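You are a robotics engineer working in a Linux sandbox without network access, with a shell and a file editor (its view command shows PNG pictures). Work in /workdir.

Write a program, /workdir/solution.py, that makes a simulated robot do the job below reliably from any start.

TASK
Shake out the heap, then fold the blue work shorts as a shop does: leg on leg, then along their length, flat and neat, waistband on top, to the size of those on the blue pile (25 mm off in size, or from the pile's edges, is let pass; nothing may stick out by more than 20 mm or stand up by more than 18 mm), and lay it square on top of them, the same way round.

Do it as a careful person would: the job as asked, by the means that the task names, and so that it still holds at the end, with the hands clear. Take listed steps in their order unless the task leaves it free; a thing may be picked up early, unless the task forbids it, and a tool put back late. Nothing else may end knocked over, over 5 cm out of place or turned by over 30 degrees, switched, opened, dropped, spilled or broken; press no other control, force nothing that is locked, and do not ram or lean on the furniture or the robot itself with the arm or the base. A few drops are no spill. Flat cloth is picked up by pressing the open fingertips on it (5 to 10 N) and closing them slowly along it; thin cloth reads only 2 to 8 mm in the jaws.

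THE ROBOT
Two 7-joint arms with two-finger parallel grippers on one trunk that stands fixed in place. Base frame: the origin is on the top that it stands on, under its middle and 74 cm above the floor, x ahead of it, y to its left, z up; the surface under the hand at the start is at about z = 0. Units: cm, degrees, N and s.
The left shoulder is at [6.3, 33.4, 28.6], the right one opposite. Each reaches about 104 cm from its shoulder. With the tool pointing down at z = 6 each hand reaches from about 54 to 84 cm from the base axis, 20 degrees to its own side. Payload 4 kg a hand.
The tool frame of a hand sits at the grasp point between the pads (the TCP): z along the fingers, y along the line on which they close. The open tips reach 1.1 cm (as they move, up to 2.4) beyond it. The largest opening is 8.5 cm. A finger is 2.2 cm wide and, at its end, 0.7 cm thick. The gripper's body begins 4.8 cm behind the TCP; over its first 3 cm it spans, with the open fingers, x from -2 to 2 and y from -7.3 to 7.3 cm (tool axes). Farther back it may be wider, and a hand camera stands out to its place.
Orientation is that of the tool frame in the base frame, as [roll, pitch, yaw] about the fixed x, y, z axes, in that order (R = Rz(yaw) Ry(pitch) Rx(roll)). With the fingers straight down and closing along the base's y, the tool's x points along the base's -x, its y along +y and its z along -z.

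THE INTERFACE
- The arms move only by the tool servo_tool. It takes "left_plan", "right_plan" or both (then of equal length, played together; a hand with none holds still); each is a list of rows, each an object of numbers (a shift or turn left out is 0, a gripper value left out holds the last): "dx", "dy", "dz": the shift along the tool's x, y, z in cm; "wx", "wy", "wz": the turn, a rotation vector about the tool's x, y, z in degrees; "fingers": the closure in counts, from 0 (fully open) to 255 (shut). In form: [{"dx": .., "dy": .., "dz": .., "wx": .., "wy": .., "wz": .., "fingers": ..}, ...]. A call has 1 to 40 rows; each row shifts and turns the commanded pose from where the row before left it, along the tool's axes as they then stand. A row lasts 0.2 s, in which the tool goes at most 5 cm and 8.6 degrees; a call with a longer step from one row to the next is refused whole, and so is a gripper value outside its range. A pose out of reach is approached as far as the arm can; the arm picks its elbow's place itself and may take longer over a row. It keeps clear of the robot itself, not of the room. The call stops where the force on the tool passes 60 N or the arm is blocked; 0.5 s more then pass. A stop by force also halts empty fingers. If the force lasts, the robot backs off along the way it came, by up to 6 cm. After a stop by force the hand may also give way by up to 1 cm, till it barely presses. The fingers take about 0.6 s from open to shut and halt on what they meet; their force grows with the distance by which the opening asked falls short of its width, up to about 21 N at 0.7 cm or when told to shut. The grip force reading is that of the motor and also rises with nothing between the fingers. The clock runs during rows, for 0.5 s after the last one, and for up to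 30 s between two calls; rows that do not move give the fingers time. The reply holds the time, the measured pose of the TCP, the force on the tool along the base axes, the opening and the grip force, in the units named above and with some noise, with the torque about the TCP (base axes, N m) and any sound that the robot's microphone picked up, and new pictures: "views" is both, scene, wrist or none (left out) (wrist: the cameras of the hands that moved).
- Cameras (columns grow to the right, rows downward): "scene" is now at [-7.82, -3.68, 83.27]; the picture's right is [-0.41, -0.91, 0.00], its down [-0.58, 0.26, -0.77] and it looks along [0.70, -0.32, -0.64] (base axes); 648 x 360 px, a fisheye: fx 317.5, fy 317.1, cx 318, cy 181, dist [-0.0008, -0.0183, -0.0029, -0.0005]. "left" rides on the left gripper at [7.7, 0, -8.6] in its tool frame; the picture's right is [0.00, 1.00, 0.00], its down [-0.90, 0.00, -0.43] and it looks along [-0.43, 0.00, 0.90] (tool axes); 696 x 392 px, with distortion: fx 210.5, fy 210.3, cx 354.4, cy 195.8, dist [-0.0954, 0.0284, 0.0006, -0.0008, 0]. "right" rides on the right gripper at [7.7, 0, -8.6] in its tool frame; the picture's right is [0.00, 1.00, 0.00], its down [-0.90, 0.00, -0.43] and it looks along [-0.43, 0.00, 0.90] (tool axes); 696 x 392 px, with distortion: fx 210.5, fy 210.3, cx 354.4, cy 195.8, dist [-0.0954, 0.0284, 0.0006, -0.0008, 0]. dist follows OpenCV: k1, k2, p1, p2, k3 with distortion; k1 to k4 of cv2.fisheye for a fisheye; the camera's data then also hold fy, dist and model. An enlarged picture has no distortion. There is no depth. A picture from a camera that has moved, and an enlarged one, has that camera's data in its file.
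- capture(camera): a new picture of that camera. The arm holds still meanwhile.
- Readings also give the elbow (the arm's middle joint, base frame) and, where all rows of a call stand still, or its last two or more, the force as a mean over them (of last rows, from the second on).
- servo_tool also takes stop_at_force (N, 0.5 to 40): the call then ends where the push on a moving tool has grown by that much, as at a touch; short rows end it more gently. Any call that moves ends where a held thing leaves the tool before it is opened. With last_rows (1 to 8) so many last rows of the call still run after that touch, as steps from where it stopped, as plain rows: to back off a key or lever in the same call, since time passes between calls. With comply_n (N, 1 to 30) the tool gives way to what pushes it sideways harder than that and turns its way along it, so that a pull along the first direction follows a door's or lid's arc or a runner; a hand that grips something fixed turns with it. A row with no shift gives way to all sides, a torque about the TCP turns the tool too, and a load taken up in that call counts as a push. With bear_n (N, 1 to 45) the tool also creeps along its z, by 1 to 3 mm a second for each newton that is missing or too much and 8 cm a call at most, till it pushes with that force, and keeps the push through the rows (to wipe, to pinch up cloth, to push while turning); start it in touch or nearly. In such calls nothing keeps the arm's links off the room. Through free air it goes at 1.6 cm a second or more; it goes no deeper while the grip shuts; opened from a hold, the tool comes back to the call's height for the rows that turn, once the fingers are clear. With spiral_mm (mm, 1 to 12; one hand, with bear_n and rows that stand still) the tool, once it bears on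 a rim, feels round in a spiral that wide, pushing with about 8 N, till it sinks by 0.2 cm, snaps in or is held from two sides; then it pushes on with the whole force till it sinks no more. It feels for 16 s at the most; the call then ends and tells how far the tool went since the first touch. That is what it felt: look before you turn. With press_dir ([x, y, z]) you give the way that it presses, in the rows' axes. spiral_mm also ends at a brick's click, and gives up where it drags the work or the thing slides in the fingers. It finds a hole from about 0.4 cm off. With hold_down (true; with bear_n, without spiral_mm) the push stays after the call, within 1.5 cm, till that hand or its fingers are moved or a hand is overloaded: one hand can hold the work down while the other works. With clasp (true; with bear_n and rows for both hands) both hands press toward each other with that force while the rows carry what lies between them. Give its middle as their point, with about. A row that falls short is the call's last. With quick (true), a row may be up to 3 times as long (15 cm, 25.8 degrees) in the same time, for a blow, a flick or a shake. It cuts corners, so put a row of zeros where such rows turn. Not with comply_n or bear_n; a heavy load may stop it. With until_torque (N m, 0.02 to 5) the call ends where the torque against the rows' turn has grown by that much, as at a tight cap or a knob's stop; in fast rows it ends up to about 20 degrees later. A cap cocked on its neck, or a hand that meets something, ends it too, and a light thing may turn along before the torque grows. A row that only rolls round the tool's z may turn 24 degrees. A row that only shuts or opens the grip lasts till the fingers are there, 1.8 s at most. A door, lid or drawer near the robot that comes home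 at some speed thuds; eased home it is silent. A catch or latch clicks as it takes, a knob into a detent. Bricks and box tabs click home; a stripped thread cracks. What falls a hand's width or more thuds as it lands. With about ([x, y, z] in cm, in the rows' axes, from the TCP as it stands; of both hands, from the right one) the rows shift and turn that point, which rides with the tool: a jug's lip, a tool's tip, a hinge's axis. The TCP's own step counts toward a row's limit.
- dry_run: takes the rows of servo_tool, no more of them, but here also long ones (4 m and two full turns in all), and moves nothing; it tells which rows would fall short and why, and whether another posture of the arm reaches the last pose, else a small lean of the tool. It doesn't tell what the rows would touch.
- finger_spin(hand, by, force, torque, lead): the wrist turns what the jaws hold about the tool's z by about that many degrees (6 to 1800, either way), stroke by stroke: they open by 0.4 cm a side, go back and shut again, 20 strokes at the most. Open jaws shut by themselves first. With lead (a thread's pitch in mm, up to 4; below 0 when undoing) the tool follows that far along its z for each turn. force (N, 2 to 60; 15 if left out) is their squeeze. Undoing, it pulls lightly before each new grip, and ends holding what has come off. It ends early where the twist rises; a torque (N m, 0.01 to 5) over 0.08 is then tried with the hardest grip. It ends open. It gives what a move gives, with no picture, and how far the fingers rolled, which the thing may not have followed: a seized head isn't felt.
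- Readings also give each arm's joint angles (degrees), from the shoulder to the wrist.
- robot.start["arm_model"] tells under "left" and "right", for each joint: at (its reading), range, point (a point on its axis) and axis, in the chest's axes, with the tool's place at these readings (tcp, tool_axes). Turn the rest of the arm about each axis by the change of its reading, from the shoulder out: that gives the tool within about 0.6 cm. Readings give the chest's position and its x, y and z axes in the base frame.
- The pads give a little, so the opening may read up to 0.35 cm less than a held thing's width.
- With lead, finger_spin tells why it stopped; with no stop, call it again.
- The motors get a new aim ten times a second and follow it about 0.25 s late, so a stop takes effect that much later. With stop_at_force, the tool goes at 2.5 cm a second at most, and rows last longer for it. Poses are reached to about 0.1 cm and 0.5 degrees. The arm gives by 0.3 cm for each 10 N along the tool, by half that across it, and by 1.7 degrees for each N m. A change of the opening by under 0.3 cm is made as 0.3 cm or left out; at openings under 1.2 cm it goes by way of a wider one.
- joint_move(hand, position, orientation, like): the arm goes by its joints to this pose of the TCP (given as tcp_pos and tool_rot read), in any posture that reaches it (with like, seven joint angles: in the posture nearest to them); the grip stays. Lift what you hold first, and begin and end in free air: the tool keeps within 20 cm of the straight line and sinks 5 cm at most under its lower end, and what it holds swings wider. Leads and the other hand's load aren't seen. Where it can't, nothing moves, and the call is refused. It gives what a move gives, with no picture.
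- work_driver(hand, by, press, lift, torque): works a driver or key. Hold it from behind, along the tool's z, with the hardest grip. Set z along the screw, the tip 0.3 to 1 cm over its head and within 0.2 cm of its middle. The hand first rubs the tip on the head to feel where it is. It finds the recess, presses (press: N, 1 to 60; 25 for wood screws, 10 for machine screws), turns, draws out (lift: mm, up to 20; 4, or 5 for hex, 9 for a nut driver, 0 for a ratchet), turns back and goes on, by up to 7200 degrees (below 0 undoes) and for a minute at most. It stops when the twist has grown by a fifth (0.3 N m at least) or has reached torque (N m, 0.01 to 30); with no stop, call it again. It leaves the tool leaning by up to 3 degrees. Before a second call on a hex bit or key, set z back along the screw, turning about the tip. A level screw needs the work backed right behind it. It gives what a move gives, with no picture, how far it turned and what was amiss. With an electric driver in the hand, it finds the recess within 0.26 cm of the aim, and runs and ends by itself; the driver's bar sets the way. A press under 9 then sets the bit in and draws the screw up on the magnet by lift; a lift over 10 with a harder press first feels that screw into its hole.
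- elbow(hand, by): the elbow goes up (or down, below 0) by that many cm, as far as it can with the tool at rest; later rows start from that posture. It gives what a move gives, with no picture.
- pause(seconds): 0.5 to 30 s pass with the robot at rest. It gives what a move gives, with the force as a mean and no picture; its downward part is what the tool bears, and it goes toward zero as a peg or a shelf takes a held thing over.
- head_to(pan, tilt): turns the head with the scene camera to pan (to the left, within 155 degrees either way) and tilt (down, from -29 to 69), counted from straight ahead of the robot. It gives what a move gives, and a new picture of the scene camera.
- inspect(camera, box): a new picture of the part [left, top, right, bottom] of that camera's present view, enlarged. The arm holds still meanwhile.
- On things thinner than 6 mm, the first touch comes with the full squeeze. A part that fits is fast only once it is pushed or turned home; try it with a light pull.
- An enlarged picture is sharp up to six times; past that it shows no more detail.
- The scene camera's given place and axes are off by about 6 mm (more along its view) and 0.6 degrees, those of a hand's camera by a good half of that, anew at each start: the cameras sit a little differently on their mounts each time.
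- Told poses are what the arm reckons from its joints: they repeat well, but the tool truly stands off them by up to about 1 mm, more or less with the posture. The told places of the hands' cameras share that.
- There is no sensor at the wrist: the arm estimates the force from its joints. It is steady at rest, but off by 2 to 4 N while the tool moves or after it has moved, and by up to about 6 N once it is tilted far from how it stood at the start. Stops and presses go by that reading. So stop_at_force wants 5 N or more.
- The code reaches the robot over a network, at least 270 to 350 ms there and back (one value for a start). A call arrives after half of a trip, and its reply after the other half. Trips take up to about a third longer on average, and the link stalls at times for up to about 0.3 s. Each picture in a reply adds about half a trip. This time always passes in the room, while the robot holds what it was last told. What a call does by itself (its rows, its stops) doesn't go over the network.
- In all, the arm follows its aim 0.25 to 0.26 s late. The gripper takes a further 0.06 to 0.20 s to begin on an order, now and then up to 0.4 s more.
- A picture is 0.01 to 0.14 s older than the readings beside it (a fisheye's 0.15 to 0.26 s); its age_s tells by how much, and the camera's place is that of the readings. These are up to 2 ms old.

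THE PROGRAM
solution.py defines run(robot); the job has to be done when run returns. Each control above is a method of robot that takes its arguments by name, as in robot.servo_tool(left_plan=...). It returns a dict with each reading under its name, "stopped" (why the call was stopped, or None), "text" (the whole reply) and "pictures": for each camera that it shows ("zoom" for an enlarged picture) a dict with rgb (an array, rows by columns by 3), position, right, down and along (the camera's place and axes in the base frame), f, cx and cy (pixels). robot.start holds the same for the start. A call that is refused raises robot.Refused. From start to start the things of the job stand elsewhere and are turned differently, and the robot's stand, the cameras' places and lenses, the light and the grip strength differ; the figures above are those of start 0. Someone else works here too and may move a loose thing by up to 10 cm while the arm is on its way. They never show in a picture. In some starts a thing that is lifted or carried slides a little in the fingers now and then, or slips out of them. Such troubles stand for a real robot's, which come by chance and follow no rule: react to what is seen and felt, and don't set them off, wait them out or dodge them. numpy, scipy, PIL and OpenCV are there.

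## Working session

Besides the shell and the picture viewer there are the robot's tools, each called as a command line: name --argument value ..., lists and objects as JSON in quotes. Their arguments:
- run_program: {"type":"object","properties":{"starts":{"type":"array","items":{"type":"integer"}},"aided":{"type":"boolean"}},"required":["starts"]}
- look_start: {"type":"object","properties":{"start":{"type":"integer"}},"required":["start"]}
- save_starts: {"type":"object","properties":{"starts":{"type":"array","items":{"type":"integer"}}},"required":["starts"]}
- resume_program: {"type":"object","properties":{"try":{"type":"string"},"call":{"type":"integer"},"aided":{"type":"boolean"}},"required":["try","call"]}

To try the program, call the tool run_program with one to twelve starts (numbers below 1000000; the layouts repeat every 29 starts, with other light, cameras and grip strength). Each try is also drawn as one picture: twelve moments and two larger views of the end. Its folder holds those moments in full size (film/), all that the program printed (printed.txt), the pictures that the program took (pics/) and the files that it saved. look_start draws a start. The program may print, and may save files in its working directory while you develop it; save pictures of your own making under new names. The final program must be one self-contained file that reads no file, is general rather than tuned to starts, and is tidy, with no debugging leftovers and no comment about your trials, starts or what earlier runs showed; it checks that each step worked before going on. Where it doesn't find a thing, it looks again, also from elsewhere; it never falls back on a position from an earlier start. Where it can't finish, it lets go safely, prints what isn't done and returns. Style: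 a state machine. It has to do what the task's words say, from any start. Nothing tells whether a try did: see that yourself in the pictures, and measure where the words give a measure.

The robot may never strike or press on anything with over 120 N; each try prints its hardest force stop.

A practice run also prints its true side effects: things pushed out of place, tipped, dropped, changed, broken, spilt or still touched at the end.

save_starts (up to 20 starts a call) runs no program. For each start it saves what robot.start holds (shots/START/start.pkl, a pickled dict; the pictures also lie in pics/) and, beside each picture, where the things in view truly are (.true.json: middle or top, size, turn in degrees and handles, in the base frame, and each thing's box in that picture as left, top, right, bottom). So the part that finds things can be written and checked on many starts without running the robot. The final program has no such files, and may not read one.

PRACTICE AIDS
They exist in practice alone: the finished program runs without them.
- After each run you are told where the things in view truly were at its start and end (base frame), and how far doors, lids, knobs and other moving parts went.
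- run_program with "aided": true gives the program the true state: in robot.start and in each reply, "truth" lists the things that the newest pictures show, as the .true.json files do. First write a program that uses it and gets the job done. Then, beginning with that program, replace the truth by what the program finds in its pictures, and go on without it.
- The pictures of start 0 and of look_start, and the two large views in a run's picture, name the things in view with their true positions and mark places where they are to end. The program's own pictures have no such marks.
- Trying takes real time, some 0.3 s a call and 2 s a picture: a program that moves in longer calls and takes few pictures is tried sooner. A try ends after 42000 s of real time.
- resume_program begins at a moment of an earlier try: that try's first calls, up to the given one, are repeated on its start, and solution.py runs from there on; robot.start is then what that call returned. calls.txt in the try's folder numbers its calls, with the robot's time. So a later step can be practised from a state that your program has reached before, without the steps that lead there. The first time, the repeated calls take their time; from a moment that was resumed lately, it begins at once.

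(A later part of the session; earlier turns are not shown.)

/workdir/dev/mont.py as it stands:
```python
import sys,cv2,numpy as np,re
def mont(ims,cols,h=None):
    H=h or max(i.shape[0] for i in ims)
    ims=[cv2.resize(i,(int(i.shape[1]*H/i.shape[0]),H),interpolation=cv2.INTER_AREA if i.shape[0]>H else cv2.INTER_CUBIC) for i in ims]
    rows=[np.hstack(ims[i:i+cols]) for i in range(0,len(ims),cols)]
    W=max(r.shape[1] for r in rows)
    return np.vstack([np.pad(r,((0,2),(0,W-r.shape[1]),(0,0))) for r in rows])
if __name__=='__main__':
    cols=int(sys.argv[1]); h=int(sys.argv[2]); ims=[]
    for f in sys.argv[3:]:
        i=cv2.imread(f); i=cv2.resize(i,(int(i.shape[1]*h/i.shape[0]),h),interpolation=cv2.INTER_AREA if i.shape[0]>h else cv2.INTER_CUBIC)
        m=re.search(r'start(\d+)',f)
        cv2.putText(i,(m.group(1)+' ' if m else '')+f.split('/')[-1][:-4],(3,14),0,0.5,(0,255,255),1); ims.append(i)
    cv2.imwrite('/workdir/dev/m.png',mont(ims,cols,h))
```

```bash
cd /workdir; ls runs/037_start24 runs/037_start24/pics runs/037_start24/film; head -c 1500 runs/037_start24/calls.txt; cat runs/037_start24/log.txt | cut -c1-330; ls runs | tail -8
```

```text
runs/037_start24:
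calls.txt
film
film.png
log.txt
pics
printed.txt
solution.py
v01_heap.jpg
v02_tail.jpg
v03_tail.jpg
v04_apex.jpg
v05_pair.jpg
v06_whang.jpg
v07_open.jpg
v08_hhang.jpg
v09_halved.jpg
v10_fhang.jpg
v11_placed.jpg
v12_final.jpg

runs/037_start24/film:
00_0s.png
01_14s.png
02_30s.png
03_53s.png
04_70s.png
05_87s.png
06_103s.png
07_127s.png
08_155s.png
09_189s.png
10_228s.png
11_258s.png

runs/037_start24/pics:
000_left.json
000_left.png
000_right.json
000_right.png
000_scene.json
000_scene.png
005_scene.json
005_scene.png
007_zoom.json
007_zoom.png
008_zoom.json
008_zoom.png
011_zoom.json
011_zoom.png
012_zoom.json
012_zoom.png
014_scene.json
014_scene.png
015_zoom.json
015_zoom.png
016_scene.json
016_scene.png
023_scene.json
023_scene.png
025_zoom.json
025_zoom.png
036_scene.json
036_scene.png
039_zoom.json
039_zoom.png
050_zoom.json
050_zoom.png
062_zoom.json
062_zoom.png
070_zoom.json
070_zoom.png
075_zoom.json
075_zoom.png
085_zoom.json
085_zoom.png
090_zoom.json
090_zoom.png
091_zoom.json
091_zoom.png
097_zoom.json
097_zoom.png
102_zoom.json
102_zoom.png
111_zoom.json
111_zoom.png
1 6.3 s joint_move
2 12.3 s joint_move
3 14.1 s head_to
4 16.8 s servo_tool
5 17.1 s inspect
6 17.5 s inspect
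7 19.7 s servo_tool
8 20.0 s inspect
9 20.5 s inspect
10 23.8 s servo_tool
11 25.1 s capture
12 26.0 s inspect
13 30.5 s capture
14 35.2 s servo_tool
15 44.3 s servo_tool
16 48.8 s servo_tool
17 53.1 s servo_tool
18 53.4 s capture
19 58.2 s servo_tool
20 58.5 s inspect
21 63.7 s servo_tool
22 70.3 s servo_tool
23 71.7 s servo_tool
24 74.0 s servo_tool
25 78.0 s servo_tool
26 81.9 s servo_tool
27 82.2 s capture
28 87.4 s servo_tool
29 87.7 s inspect
30 92.0 s servo_tool
31 96.8 s servo_tool
32 102.8 s servo_tool
33 105.8 s servo_tool
34 106.9 s servo_tool
35 110.0 s servo_tool
36 113.0 s servo_tool
37 113.3 s inspect
38 115.6 s servo_tool
39 118.3 s servo_tool
40 122.7 s servo_tool
41 127.1 s servo_tool
42 130.1 s servo_tool
43 131.8 s servo_tool
44 135.2 s servo_tool
45 139.1 s servo_tool
46 139.4 s inspect
47 142.8 s servo_tool
48 146.2 s servo_tool
49 155.0 s servo_tool
50 159.0 s servo_tool
51 161.8 s servo_tool
52 162.1 s inspect
53 166.6 s servo_tool
54 168.8 s servo_tool
55 172.8 s servo_tool
56 173.1 s inspect
57 178.1 s servo_tool
58 182.9 s servo_tool
59 184.9 s servo_tool
60 189.0 s servo_tool
61 193.2 s servo_tool
62 195.7 s servo_tool
63 198.2 s servo_tool
64 198.5 s inspect
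65 202.0 s servo_tool
66 204.2 s servo_tool
67 207.5 s servo_tool
68 207.8 s inspect
69 208.8 s inspect
70 213.7 s servo_tool
71 217.9 s servo_tool
72 221.8 s servo_tool
73 223.9 s serVAR {'limit': 200, 'slack': 2.5, 'wend': 1.5, 'wsweep': 0.0, 'nopen': 4.5, 'hstretch': 0.7, 'htilt': 1.0, 'hend': 1.3, 'hsweep': 4.5, 'hfit': 0.25, 'fopen': 6.0, 'fback': 2.6, 'fend': 1.8, 'fsweep': 0}
== look_round
calib 4 [-0.53  0.29 -0.61 -0.05  0.41  0.3 ]
pile 0.078 [52.7 23. ] 107.5
pile 0.097 [52.8 22.5] 107.3
plan left ([29.0, -26.0], 80.0, 2.2) ([36.0, -3.0], -40.0, 2.0) ([66.0, 2.0], 45.0, 2.2) ([29.0, 0.0], -15.0, 3.1) ([20.0, -14.0], -25.0, 0.5)
== take_heap
show heap t 23.8 cpu 61 | l [40.1,55.9,25.9,-0.1,-0.0,-0.3] F[1,-1,0] w8.52 J[-40,16,-8,92,2,72,32] | r [40.0,-56.0,26.0,-0.3,-0.3,0.3] F[0,-2,0] w8.47 J[-40,16,-8,92,2,72,32]
   T [[56.7, -15.3, 0.1], [58.6, -26.3, 0.1], [56.3, -27.9, 2.6], [52.4, -14.9, 0.4]] neck [60.6, -27.8, 4.5] top 9.5 open 0.2 box [[68.2, -34.6], [67.2, -9.9], [51.7, -7.2], [52.5, -31.7]]
pinch t 44.3 cpu 438 | l [40.0,55.9,25.9,-0.1,-0.0,-0.3] F[1,-2,1] w8.52 J[-40,16,-8,92,2,72,32] | r [67.1,-32.5,0.5,0.5,0.3,-0.1] F[0,0,7] w0.79 J[-3,57,-6,68,7,55,-4]
== take_tail
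hang L 60.2 t 53.1 cpu 684 | l [40.0,56.0,26.0,0.3,-0.0,0.2] F[1,-2,1] w8.52 J[-40,16,-7,93,2,72,32] | r [36.6,-3.1,78.4,44.7,39.6,39.3] F[0,2,-3] w0.67 J[6,-2,-32,34,-6,92,2]
   T [[33.7, -2.3, 21.7], [39.2, -11.3, 50.1], [31.6, -9.5, 71.7], [39.3, 4.1, 40.8]] neck [32.7, 3.5, 58.2] top 82.4 open 0.1 box [[49.0, -2.0], [39.2, 5.2], [29.4, -3.4], [40.0, -12.7]]
show tail t 58.2 cpu 839 | l [40.0,56.0,26.0,0.3,-0.0,0.2] F[0,-2,1] w8.52 J[-40,16,-7,93,2,72,32] | r [78.5,-38.2,33.5,44.4,22.0,-1.3] F[-1,0,-2] w0.65 J[-12,46,-26,35,22,80,41]
   T [[54.7, -26.0, 0.1], [73.4, -47.6, 6.9], [71.3, -45.2, 31.0], [69.4, -27.9, 1.5]] neck [68.3, -35.0, 14.6] top 37.5 open 0.19 box [[80.3, -37.2], [54.7, -19.2], [52.2, -22.1], [75.6, -49.1]]
pinch t 70.3 cpu 1206 | l [55.2,-21.7,0.2,-52.2,4.2,-5.1] F[0,-1,8] w0.77 J[44,72,-16,36,16,67,-1] | r [78.5,-38.3,33.4,44.4,22.0,-1.3] F[-1,-1,-2] w0.65 J[-12,46,-26,35,22,79,41]
== take_tail
hang L 64.5 t 81.9 cpu 1526 | l [28.8,-25.5,79.0,-68.6,25.3,-64.2] F[-1,2,-3] w0.65 J[55,13,-24,36,13,64,-4] | r [40.0,-55.9,26.0,-0.2,0.1,0.1] F[-1,0,0] w4.97 J[-47,16,-17,92,5,72,29]
   T [[30.2, -26.0, 76.5], [32.3, -27.3, 18.7], [28.5, -34.7, 23.2], [41.6, -28.8, 48.3]] neck [30.8, -23.1, 37.3] top 81.4 open 0.1 box [[42.3, -28.0], [34.9, -21.1], [14.4, -31.0], [19.3, -35.9]]
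show tail t 87.4 cpu 1667 | l [38.7,28.5,37.6,-68.9,0.3,-0.2] F[0,-1,-1] w0.6 J[9,2,2,88,0,90,62] | r [40.0,-55.9,26.0,-0.1,0.1,0.1] F[-1,0,0] w4.97 J[-47,16,-17,92,5,72,29]
   T [[39.1, 29.2, 33.4], [40.0, 0.8, 0.2], [30.9, -5.1, 0.9], [44.5, 27.4, 3.4]] neck [38.2, 10.6, 2.9] top 40.3 open 0.26 box [[47.3, 27.2], [34.0, 30.6], [19.4, 5.9], [30.9, -5.1]]
pinch t 96.8 cpu 1949 | l [38.6,28.6,37.5,-68.9,0.3,-0.2] F[-1,-1,0] w0.6 J[9,2,2,88,0,90,62] | r [31.5,-2.3,0.3,81.4,0.3,0.2] F[0,0,8] w0.48 J[30,42,-30,115,39,32,-5]
== lay_pair
span 56.3
waist width 37.6 angle 4
  edge [-5.5 -5.1 -2.4  7.7  8.8] rough 4.24
show apex t 113.0 cpu 2447 | l [47.3,20.6,10.0,45.0,0.1,-0.2] F[0,-3,1] w0.41 J[10,30,-9,105,6,46,-67] | r [85.5,-17.3,10.0,44.9,20.3,4.3] F[-2,1,0] w0.48 J[9,66,-8,34,8,60,31]
   T [[48.0, 19.3, 6.3], [53.5, -34.3, 1.4], [83.2, -19.4, 10.4], [60.6, -6.5, 0.2]] neck [77.1, -10.3, 1.3] top 13.0 open 0.52 box [[87.4, -15.1], [49.7, 22.5], [45.7, 18.9], [53.5, -34.3]]
pinch t 122.7 cpu 2691 | l [47.3,20.8,10.0,45.1,0.1,0.1] F[-1,-2,0] w0.41 J[10,30,-9,105,6,46,-67] | r [55.3,-32.1,0.2,61.6,0.9,-0.0] F[1,-1,7] w0.24 J[-6,46,-11,97,13,37,49]
== lay_pair
span 58.0
waist width 36.0 angle 34
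  edge [-1.1 -1.1 -0.6  0.   0.4] rough 0.28
show pair t 139.1 cpu 3056 | l [46.9,20.9,9.9,45.0,0.2,-0.2] F[0,-3,0] w0.36 J[16,29,0,106,0,45,-61] | r [86.0,-18.0,10.1,44.8,21.3,4.3] F[-2,-1,0] w0.24 J[10,65,-2,35,1,58,34]
   T [[46.7, 19.3, 7.1], [84.2, -19.5, 10.7], [50.2, -32.6, 0.8], [29.4, -1.8, 1.3]] neck [38.9, -17.4, 0.5] top 12.8 open 0.64 box [[87.8, -17.9], [45.9, 23.3], [29.3, -1.8], [50.2, -32.6]]
== lay_open
pinch t 155.0 cpu 3502 | l [33.2,-2.6,0.4,-55.7,-0.1,0.1] F[-1,-2,7] w0.53 J[39,44,-20,105,24,36,-18] | r [51.3,-29.0,0.3,124.7,0.3,-0.1] F[1,0,7] w0.67 J[-7,44,-17,104,21,35,101]
whang t 161.8 cpu 3719 | l [78.6,3.6,52.7,-105.1,45.2,-18.2] F[-1,-2,0] w0.48 J[14,37,-26,33,22,64,76] | r [70.2,-28.2,52.6,74.9,31.6,2.2] F[0,2,0] w0.65 J[1,28,-9,34,6,87,69]
   T [[85.6, 6.5, 9.6], [74.3, -31.7, 8.3], [69.1, -30.5, 51.9], [78.0, 5.6, 50.8]] neck [72.2, -11.2, 52.2] top 54.6 open 0.11 box [[88.2, 8.1], [78.3, 6.6], [67.8, -30.6], [75.3, -34.1]]
== check_open
waist width 37.2 angle -15
  edge [-1.6 -1.5 -1.2 -0.4 -0.2] rough 0.23
show open t 172.8 cpu 3940 | l [40.0,55.8,26.2,-0.2,0.0,0.2] F[0,-3,1] w4.03 J[-32,15,3,93,-1,72,35] | r [40.1,-56.0,26.0,-0.1,-0.1,-0.1] F[0,0,0] w4.03 J[-12,16,30,93,-8,72,43]
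   T [[77.3, 14.9, 2.1], [63.8, -38.0, 1.5], [22.4, -17.8, 0.8], [32.2, 18.8, 0.8]] neck [26.7, 1.2, 0.2] top 4.7 open 0.9 box [[77.8, 16.1], [32.2, 18.8], [22.4, -17.8], [63.8, -38.0]]
gap -1.3496317501956447 [[24.2, 0.5, 1.2], [27.2, -1.0, 3.0], [30.2, -1.5, 3.2], [33.2, -2.0, 3.2], [36.2, -2.2, 3.2], [39.2, -2.2, 3.2], [42.2, -3.0, 3.2]] [[42.5, -3.0, 4.0]]
== lay_halved
pinch t 182.9 cpu 4074 | l [40.0,55.8,26.2,-0.2,0.0,0.2] F[0,-3,0] w4.03 J[-32,15,3,93,-1,72,35] | r [60.0,-7.0,0.2,-14.8,0.1,0.4] F[0,-1,7] w2.76 J[36,56,21,72,-22,55,-26]
pinch t 193.2 cpu 4250 | l [28.9,0.7,0.3,-14.5,0.3,-0.2] F[0,-1,8] w0.91 J[46,38,-12,116,16,27,-56] | r [66.5,-8.7,0.3,-14.7,0.5,0.3] F[0,0,7] w0.36 J[30,63,22,57,-22,64,-25]
hhang t 198.2 cpu 4385 | l [31.5,6.5,37.6,-25.4,-0.1,0.4] F[-1,-2,-1] w0.91 J[34,8,-15,81,2,92,-23] | r [68.6,-10.7,37.6,-25.8,15.4,5.5] F[0,0,-2] w0.36 J[24,40,15,35,-11,90,-41]
   T [[74.3, -10.7, 14.4], [73.1, -15.6, 13.2], [30.6, 5.0, 19.5], [31.6, 7.6, 20.7]] neck [29.4, 7.8, 39.1] top 39.3 open 0.13 box [[74.3, -9.7], [29.4, 7.8], [29.2, 7.0], [72.3, -16.0]]
== check_halved
halved 0.068 [ 20.8 -14.2] -27.3 area 1162.375
show halved t 207.5 cpu 4569 | l [39.9,56.1,26.1,0.2,0.3,-0.3] F[0,-2,0] w3.53 J[-27,15,10,93,-3,72,38] | r [40.0,-55.9,26.1,0.1,-0.4,-0.0] F[0,0,0] w3.48 J[-28,15,8,93,-2,72,36]
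   T [[73.2, -12.2, 2.7], [74.9, -11.2, 0.2], [28.9, 2.0, 0.9], [28.8, 1.5, 3.4]] neck [18.9, -13.5, 1.7] top 4.1 open 0.48 box [[74.9, -10.5], [28.9, 2.0], [18.9, -13.5], [61.2, -33.4]]
pile 0.099 [52.8 22.6] 107.2
== lay_on_pile
fold {'left': np.float64(26.791331582105947), 'right': np.float64(0.27783620611653576)} [45.76413493 28.42814294] 0.05144654490172536
pinch t 217.9 cpu 4719 | l [54.9,-4.9,0.6,59.3,0.1,0.0] F[-1,-2,10] w0.77 J[47,58,20,66,-20,59,-85] | r [44.1,-23.5,0.5,59.9,0.5,0.1] F[-1,1,10] w0.65 J[5,38,-12,117,18,26,29]
fhang t 223.9 cpu 4894 | l [26.6,26.4,36.6,103.3,-0.3,0.1] F[0,-4,-1] w0.65 J[55,-16,26,103,7,92,-134] | r [32.0,5.1,36.6,103.3,-0.2,-0.0] F[-1,1,0] w0.6 J[38,23,-30,65,11,95,38]
   T [[30.2, 30.0, 19.8], [25.4, 30.1, 17.4], [27.2, 19.5, 12.5], [25.1, 19.6, 13.3]] neck [28.3, 2.0, 12.2] top 39.3 open 0.09 box [[35.8, 7.1], [29.0, 31.8], [24.8, 29.6], [28.3, 2.0]]
show placed t 235.2 cpu 5126 | l [39.8,55.9,26.0,0.1,0.4,0.9] F[1,-3,-1] w3.48 J[-57,17,-30,93,10,71,24] | r [40.3,-56.0,26.1,0.2,0.1,-0.2] F[0,0,0] w3.53 J[-42,16,-11,92,3,72,31]
   T [[46.0, 34.1, 3.4], [42.3, 34.1, 5.1], [38.8, 22.5, 4.5], [39.3, 23.1, 6.1]] neck [42.1, 5.4, 5.7] top 7.2 open 0.3 box [[68.1, 11.6], [60.7, 39.0], [42.7, 34.9], [42.3, 5.2]]
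FINAL placed own [[13.0, 3.1], [14.1, 6.7], [4.1, 13.4], [4.5, 12.8], [-13.2, 15.4]] z [3.4, 5.1, 4.5, 6.1] top 7.2 quad [[-15.0, -11.3], [13.4, -12.4], [14.8, 6.0], [-13.5, 15.2]]
== pat_flat
show final t 256.9 cpu 5255 | l [39.8,56.0,26.1,0.5,0.0,-0.2] F[0,-2,-1] w3.48 J[-51,17,-22,92,6,72,28] | r [40.1,-55.9,26.1,0.1,0.0,-0.0] F[-1,0,0] w3.53 J[-37,16,-4,92,1,72,33]
   T [[46.0, 34.2, 3.4], [42.2, 34.1, 5.0], [38.4, 22.5, 3.9], [39.1, 23.1, 5.4]] neck [42.1, 5.5, 5.7] top 6.5 open 0.31 box [[68.6, 11.5], [62.9, 38.1], [42.6, 35.0], [42.3, 5.3]]
FINAL final own [[13.1, 3.1], [14.2, 6.7], [4.2, 13.8], [4.6, 13.0], [-13.1, 15.3]] z [3.4, 5.0, 3.9, 5.4] top 6.5 quad [[-15.2, -11.8], [11.8, -14.2], [14.9, 6.1], [-13.4, 15.2]]
037_start16
037_start18
037_start19
037_start2
037_start23
037_start24
037_start4
037_start5
```

View /workdir/runs/037_start24/film.png

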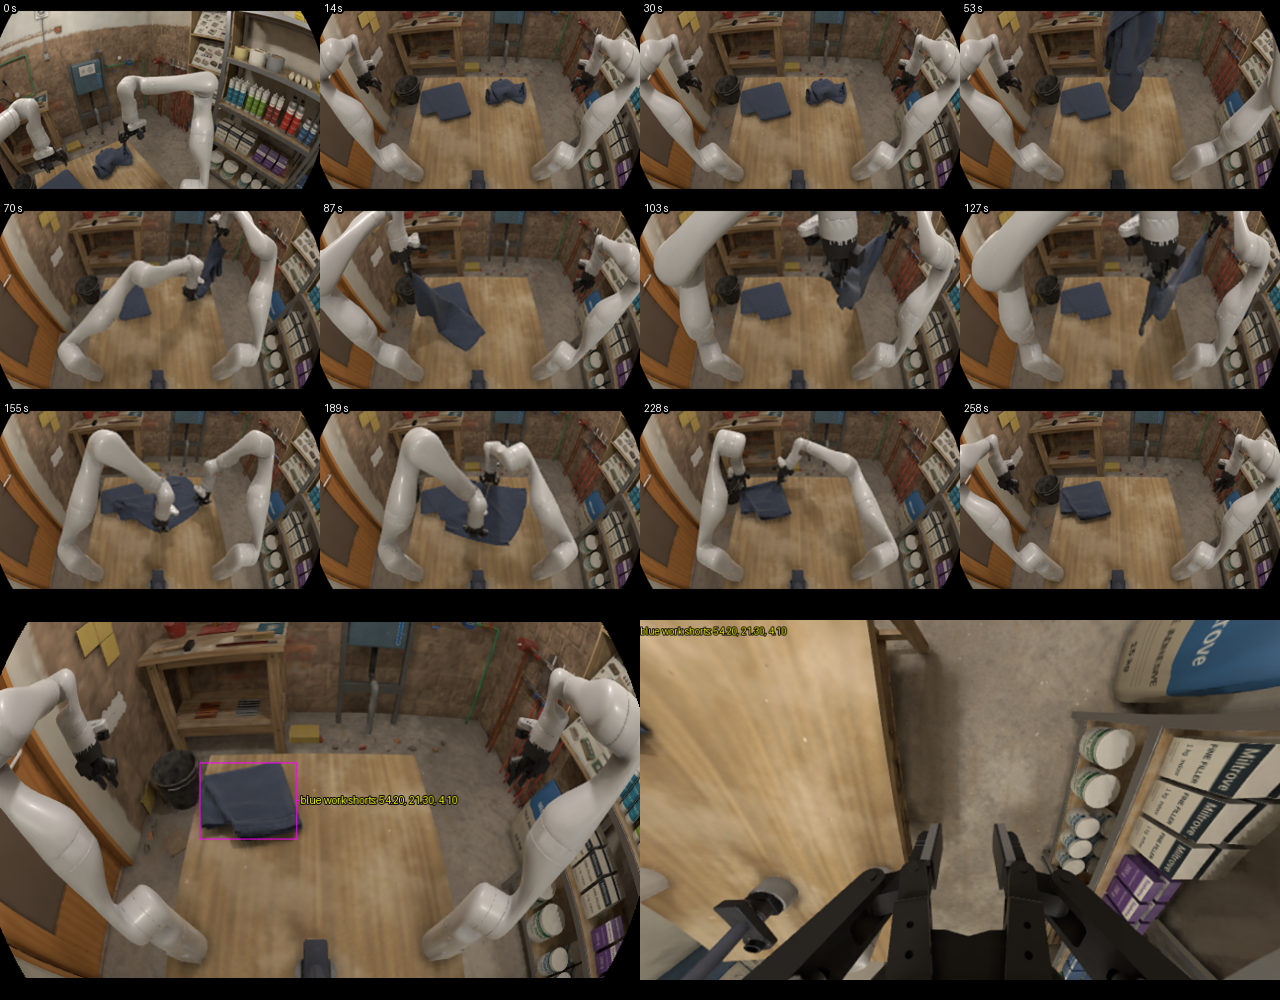

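```bash
cd /workdir; cat runs/037_start24/printed.txt | cut -c1-600 | head -40; python3 dev/mont.py 3 520 runs/037_start24/v07_open.jpg runs/037_start24/v09_halved.jpg runs/037_start24/v12_final.jpg runs/037_start14/v*_open.jpg runs/037_start14/v*_halved.jpg runs/037_start14/v*_final.jpg
```

```text
(no output)
```

View /workdir/dev/m.png

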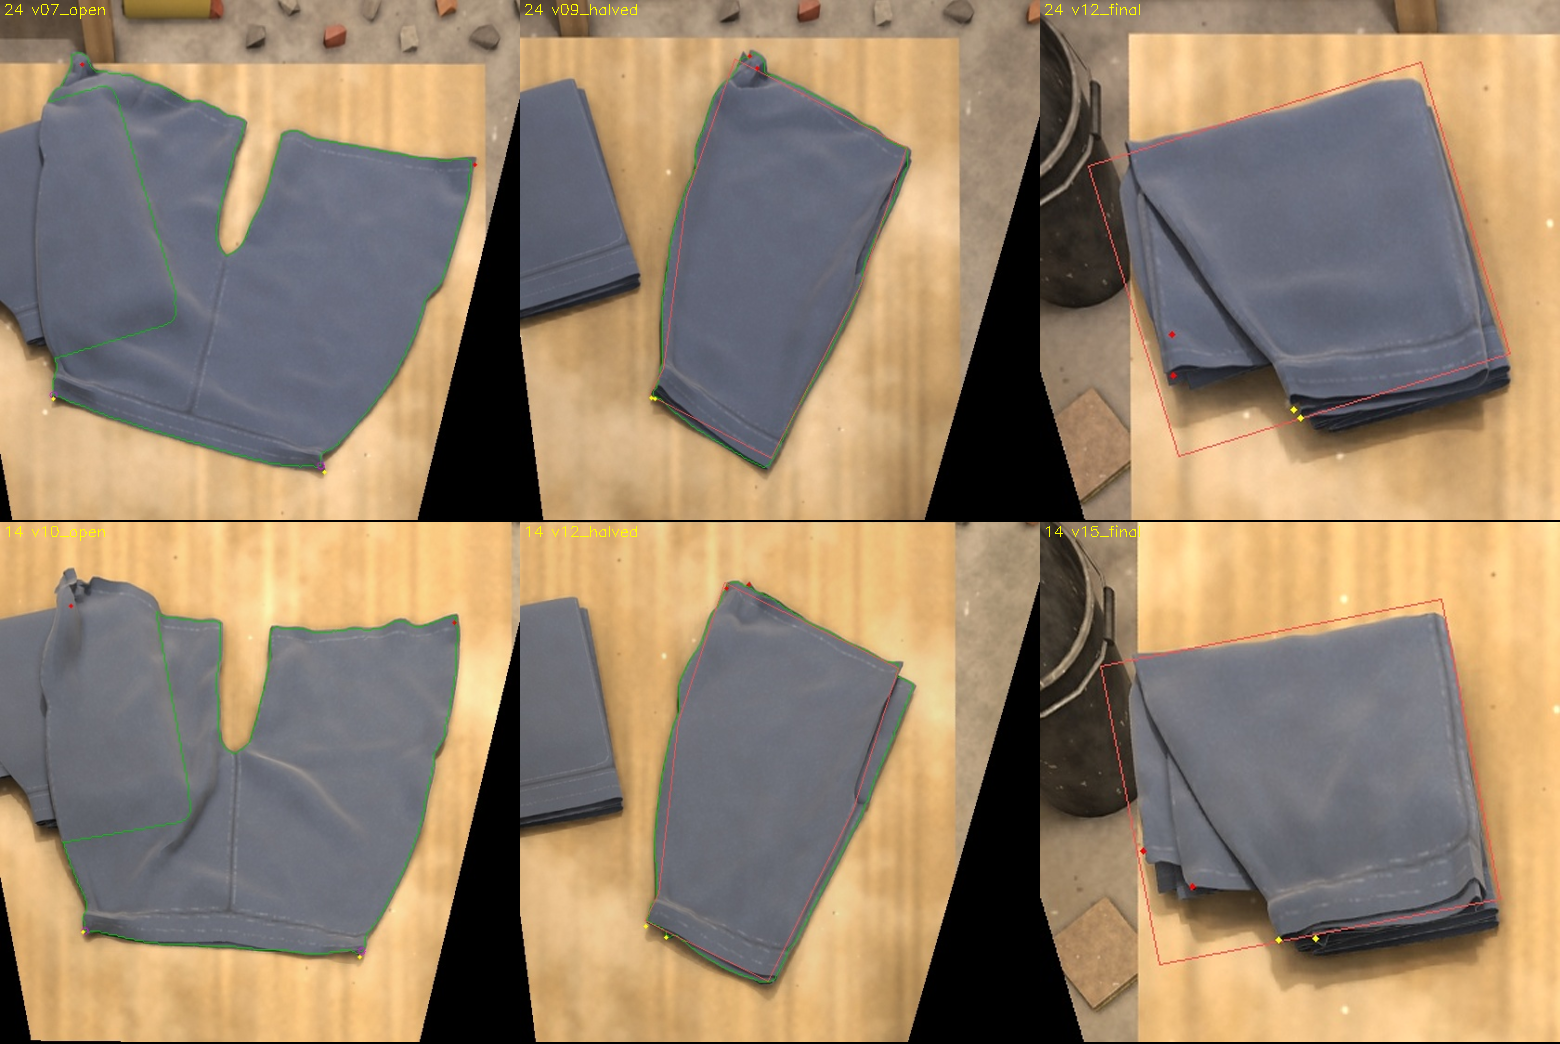

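```bash
cd /workdir; python3 dev/brief.py 037 0 19 1 2 4 5 13 18 23; python3 dev/mont.py 4 400 runs/037_start0/v*_apex.jpg runs/037_start19/v*_apex.jpg runs/037_start1/v*_apex.jpg; ls runs/037_start{0,19,1}/v*
```

```text
## 0 L62.3@59 r:W0+10/0.65 trueL59 | L65.0@87 l:H0+2/0.8 trueL60 | s57.0 | apex@118 l:H0+3/0.68 r:H1+5/0.59 | pair 22.49043536204752 [ 71.  -22.5] 20.0 0.027633657850895464 | s57.2 | apex@134 l:H0+3/0.65 r:H1+5/0.59 | L68.0@148 r:H1+6/0.59 trueL62 | s56.4 | apex@176 l:H0+3/0.71 r:H1+5/0.48 | pair 22.106956860845663 [ 71.  -22.5] 20.0 0.027633657850895464 | s56.8 | apex@192 l:H0+3/0.68 r:H1+5/0.48 | L62.5@205 l:H0+3/0.68 trueL62 | SHORT 9.8 time: 218.1 | left_tcp_pos: [48.02, 26.02, 37.94] | left_tool_rot | SHORT 8.6 time: 219.2 | left_tcp_pos: [48.02, 26.02, 37.95] | left_tool_rot | SHORT 8.0 time: 220.2 | left_tcp_pos: [48.02, 26.03, 37.94] | left_tool_rot | SHORT 7.5 time: 221.2 | left_tcp_pos: [48.02, 26.03, 37.94] | left_tool_rot | SETBACK an arm can't get where it should
## 1 L57.1@52 r:W1+10/0.54 trueL60 | L65.6@81 l:H1+2/0.65 trueL68 | s57.9 | apex@113 l:H1+2/0.48 r:H0+4/0.71 | SHORT 11.4 time: 119.8 | left_tcp_pos: [43.33, -14.27, 13.93] | left_tool_r | SETBACK a move was stopped: stopped in row 2 (left hand): the arm was block | L60.5@135 r:H0+4/0.71 trueL58 | L60.0@163 l:H1+2/0.88 trueL62 | s57.2 | apex@196 l:H1+2/0.85 r:H0+3/0.41
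## 2 L61.0@54 r:W0+12/0.43 trueL62 | L68.6@85 l:H0+1/0.32 trueL69 | s58.0 | apex@119 l:H0+1/0.32 r:H1+2/0.49 | s41.8 | apex@147 l:H0+1/0.32 r:W1+3/0.49 | s58.0 | pair@176 l:H0+1/0.32 r:H1+1/0.43 | whang@197 l:W1+9/0.35 r:W0+2/0.65 | SHORT 19.4 time: 202.4 | left_tcp_pos: [49.5, 20.7, 14.02] | left_tool_rot: | SHORT 19.3 time: 203.4 | left_tcp_pos: [49.57, 20.82, 13.98] | left_tool_ro | SHORT 19.3 time: 204.5 | left_tcp_pos: [48.24, 21.89, 11.77] | left_tool_ro | SHORT 19.2 time: 205.5 | left_tcp_pos: [47.62, 22.41, 10.65] | left_tool_ro | SETBACK an arm can't get where it should
## 4 L53.8@53 l:W1+2/0.68 trueL53 | L60.0@79 r:H1+3/0.93 trueL56 | s53.8 | apex@113 l:H0+3/0.35 r:H1+3/0.88 | s41.5 | apex@144 l:H0+3/0.35 r:W1+3/0.53 | SHORT 18.4 time: 150.8 | left_tcp_pos: [47.93, -12.0, 13.99] | left_tool_ro | SHORT 18.2 time: 152.7 | left_tcp_pos: [47.79, -12.21, 13.99] | left_tool_r | SHORT 18.2 time: 153.9 | left_tcp_pos: [47.79, -12.2, 13.99] | left_tool_ro | SHORT 18.2 time: 155.0 | left_tcp_pos: [47.79, -12.2, 13.99] | left_tool_ro | SETBACK an arm can't get where it should | L58.5@167 r:W1+3/0.53 trueL62 | L60.8@197 l:H1+4/0.55 trueL62
## 5 L56.7@52 r:W1+8/0.48 trueL59 | L62.7@78 l:H1+3/0.44 trueL65 | s57.8 | apex@110 l:H1+3/0.4 r:H0+1/0.4 | s57.7 | apex@136 l:H1+3/0.4 r:W1+4/0.32 | s57.9 | pair@159 l:H1+3/0.4 r:H0+2/0.68 | whang@181 l:W0+2/1.0 r:W1+3/0.64 | open@194 open0.82 top4.6 | hhang@219 l:W0+17/0.52 r:H0+25/0.36 | halved@228 open0.49 top3.3 | fhang@246 l:H1+18/0.4 r:W1+28/0.72 | FINAL placed own [[-8.8,18.8],[13.6,4.9],[2.6,13.4],[-4.4,16.5],[-15.9,13.7]] z [1.1,4.8,3.8,4.8] top 6.3 quad [[13,-11.7],[13.5,5.2],[-17.5,13.7],[-15.6,-12.5]] | FINAL final own [[-8.7,18.7],[13.6,4.9],[2.5,13.8],[-4.6,16.5],[-16.4,13.7]] z [1.1,4.8,3.4,4.7] top 6.1 quad [[13,-11.8],[13.6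,5.1],[-18,13.7],[-15.4,-12.9]]
## 13 L55.9@53 r:W1+8/0.55 trueL60 | L66.5@85 l:H1+2/0.7 trueL67 | s57.8 | pair@121 l:H1+2/0.44 r:H0+4/0.52 | whang@139 l:W0+6/0.22 r:W1+2/0.37 | open@152 open0.81 top5.9 | whang@173 l:W0+5/0.37 r:W1+3/0.81 | open@185 open0.76 top5.0 | SETBACK the waistband doesn't lie straight
## 18 L54.4@51 r:W1+7/0.48 trueL59 | L65.3@79 l:H1+3/0.52 trueL64 | s57.7 | pair@112 l:H1+4/0.52 r:H0+3/0.36 | whang@133 l:W0+2/0.64 r:W1+1/0.52 | open@144 open0.77 top4.4 | hhang@175 l:W0+17/0.52 r:H0+25/0.28 | halved@185 open0.52 top4.2 | fhang@202 l:H1+3/0.36 r:W1+22/0.52 | FINAL placed own [[-10.5,17.9],[18.2,-14],[-12,17.6],[-9.2,11],[-21.8,5.7]] z [0.2,1.1,3.6,5.6] top 10.4 quad [[18.3,-14.1],[17.7,-5.7],[-11.1,18.8],[-22.2,3.8]] | FINAL final own [[-10.5,17.9],[18.3,-14],[-12.3,17.9],[-9.2,11.2],[-22.3,6]] z [0.2,1.1,3.3,5.3] top 10.3 quad [[18.4,-14],[17.7,-5.6],[-11,19],[-22.9,5.5]]
## 19 L58.3@67 l:W0+14/0.43 trueL63 | L64.0@93 r:H0+2/0.37 trueL68 | s57.9 | apex@125 l:H1+2/0.78 r:H0+2/0.37 | s41.1 | apex@148 l:W1+3/0.53 r:H0+2/0.31 | s54.5 | apex@176 l:H1+9/0.68 r:H0+2/0.31 | SHORT 14.1 time: 181.8 | left_tcp_pos: [81.35, 44.46, 12.37] | left_tool_ro | SHORT 14.1 time: 183.0 | left_tcp_pos: [81.38, 44.4, 12.35] | left_tool_rot | SHORT 14.1 time: 184.1 | left_tcp_pos: [81.38, 44.4, 12.36] | left_tool_rot | SHORT 14.1 time: 185.2 | left_tcp_pos: [81.38, 44.4, 12.36] | left_tool_rot | SETBACK an arm can't get where it should | L56.2@197 l:H1+9/0.68 trueL53
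## 23 L53.5@49 l:W1+2/0.83 trueL51 | L60.0@77 r:H1+7/0.95 trueL57 | s49.1 | apex@107 l:W1+4/0.77 r:H1+8/0.92 | s46.2 | apex@136 l:W1+4/0.77 r:W0+15/0.32 | pair 15.20279579551077 [71. -9.] 40.0 1.1975805148634848 | s46.7 | apex@150 l:W1+4/0.77 r:W0+15/0.32 | L62.8@164 r:H1+19/0.32 trueL52 | s48.1 | apex@195 l:W1+3/0.8 r:H1+17/0.32
runs/037_start0/v01_heap.jpg
runs/037_start0/v02_tail.jpg
runs/037_start0/v03_tail.jpg
runs/037_start0/v04_apex.jpg
runs/037_start0/v05_apex.jpg
runs/037_start0/v06_tail.jpg
runs/037_start0/v07_apex.jpg
runs/037_start0/v08_apex.jpg
runs/037_start0/v09_tail.jpg
runs/037_start1/v01_heap.jpg
runs/037_start1/v02_tail.jpg
runs/037_start1/v03_tail.jpg
runs/037_start1/v04_apex.jpg
runs/037_start1/v05_tail.jpg
runs/037_start1/v06_tail.jpg
runs/037_start1/v07_apex.jpg
runs/037_start19/v01_pile.jpg
runs/037_start19/v02_heap.jpg
runs/037_start19/v03_tail.jpg
runs/037_start19/v04_tail.jpg
runs/037_start19/v05_apex.jpg
runs/037_start19/v06_apex.jpg
runs/037_start19/v07_apex.jpg
runs/037_start19/v08_tail.jpg
```

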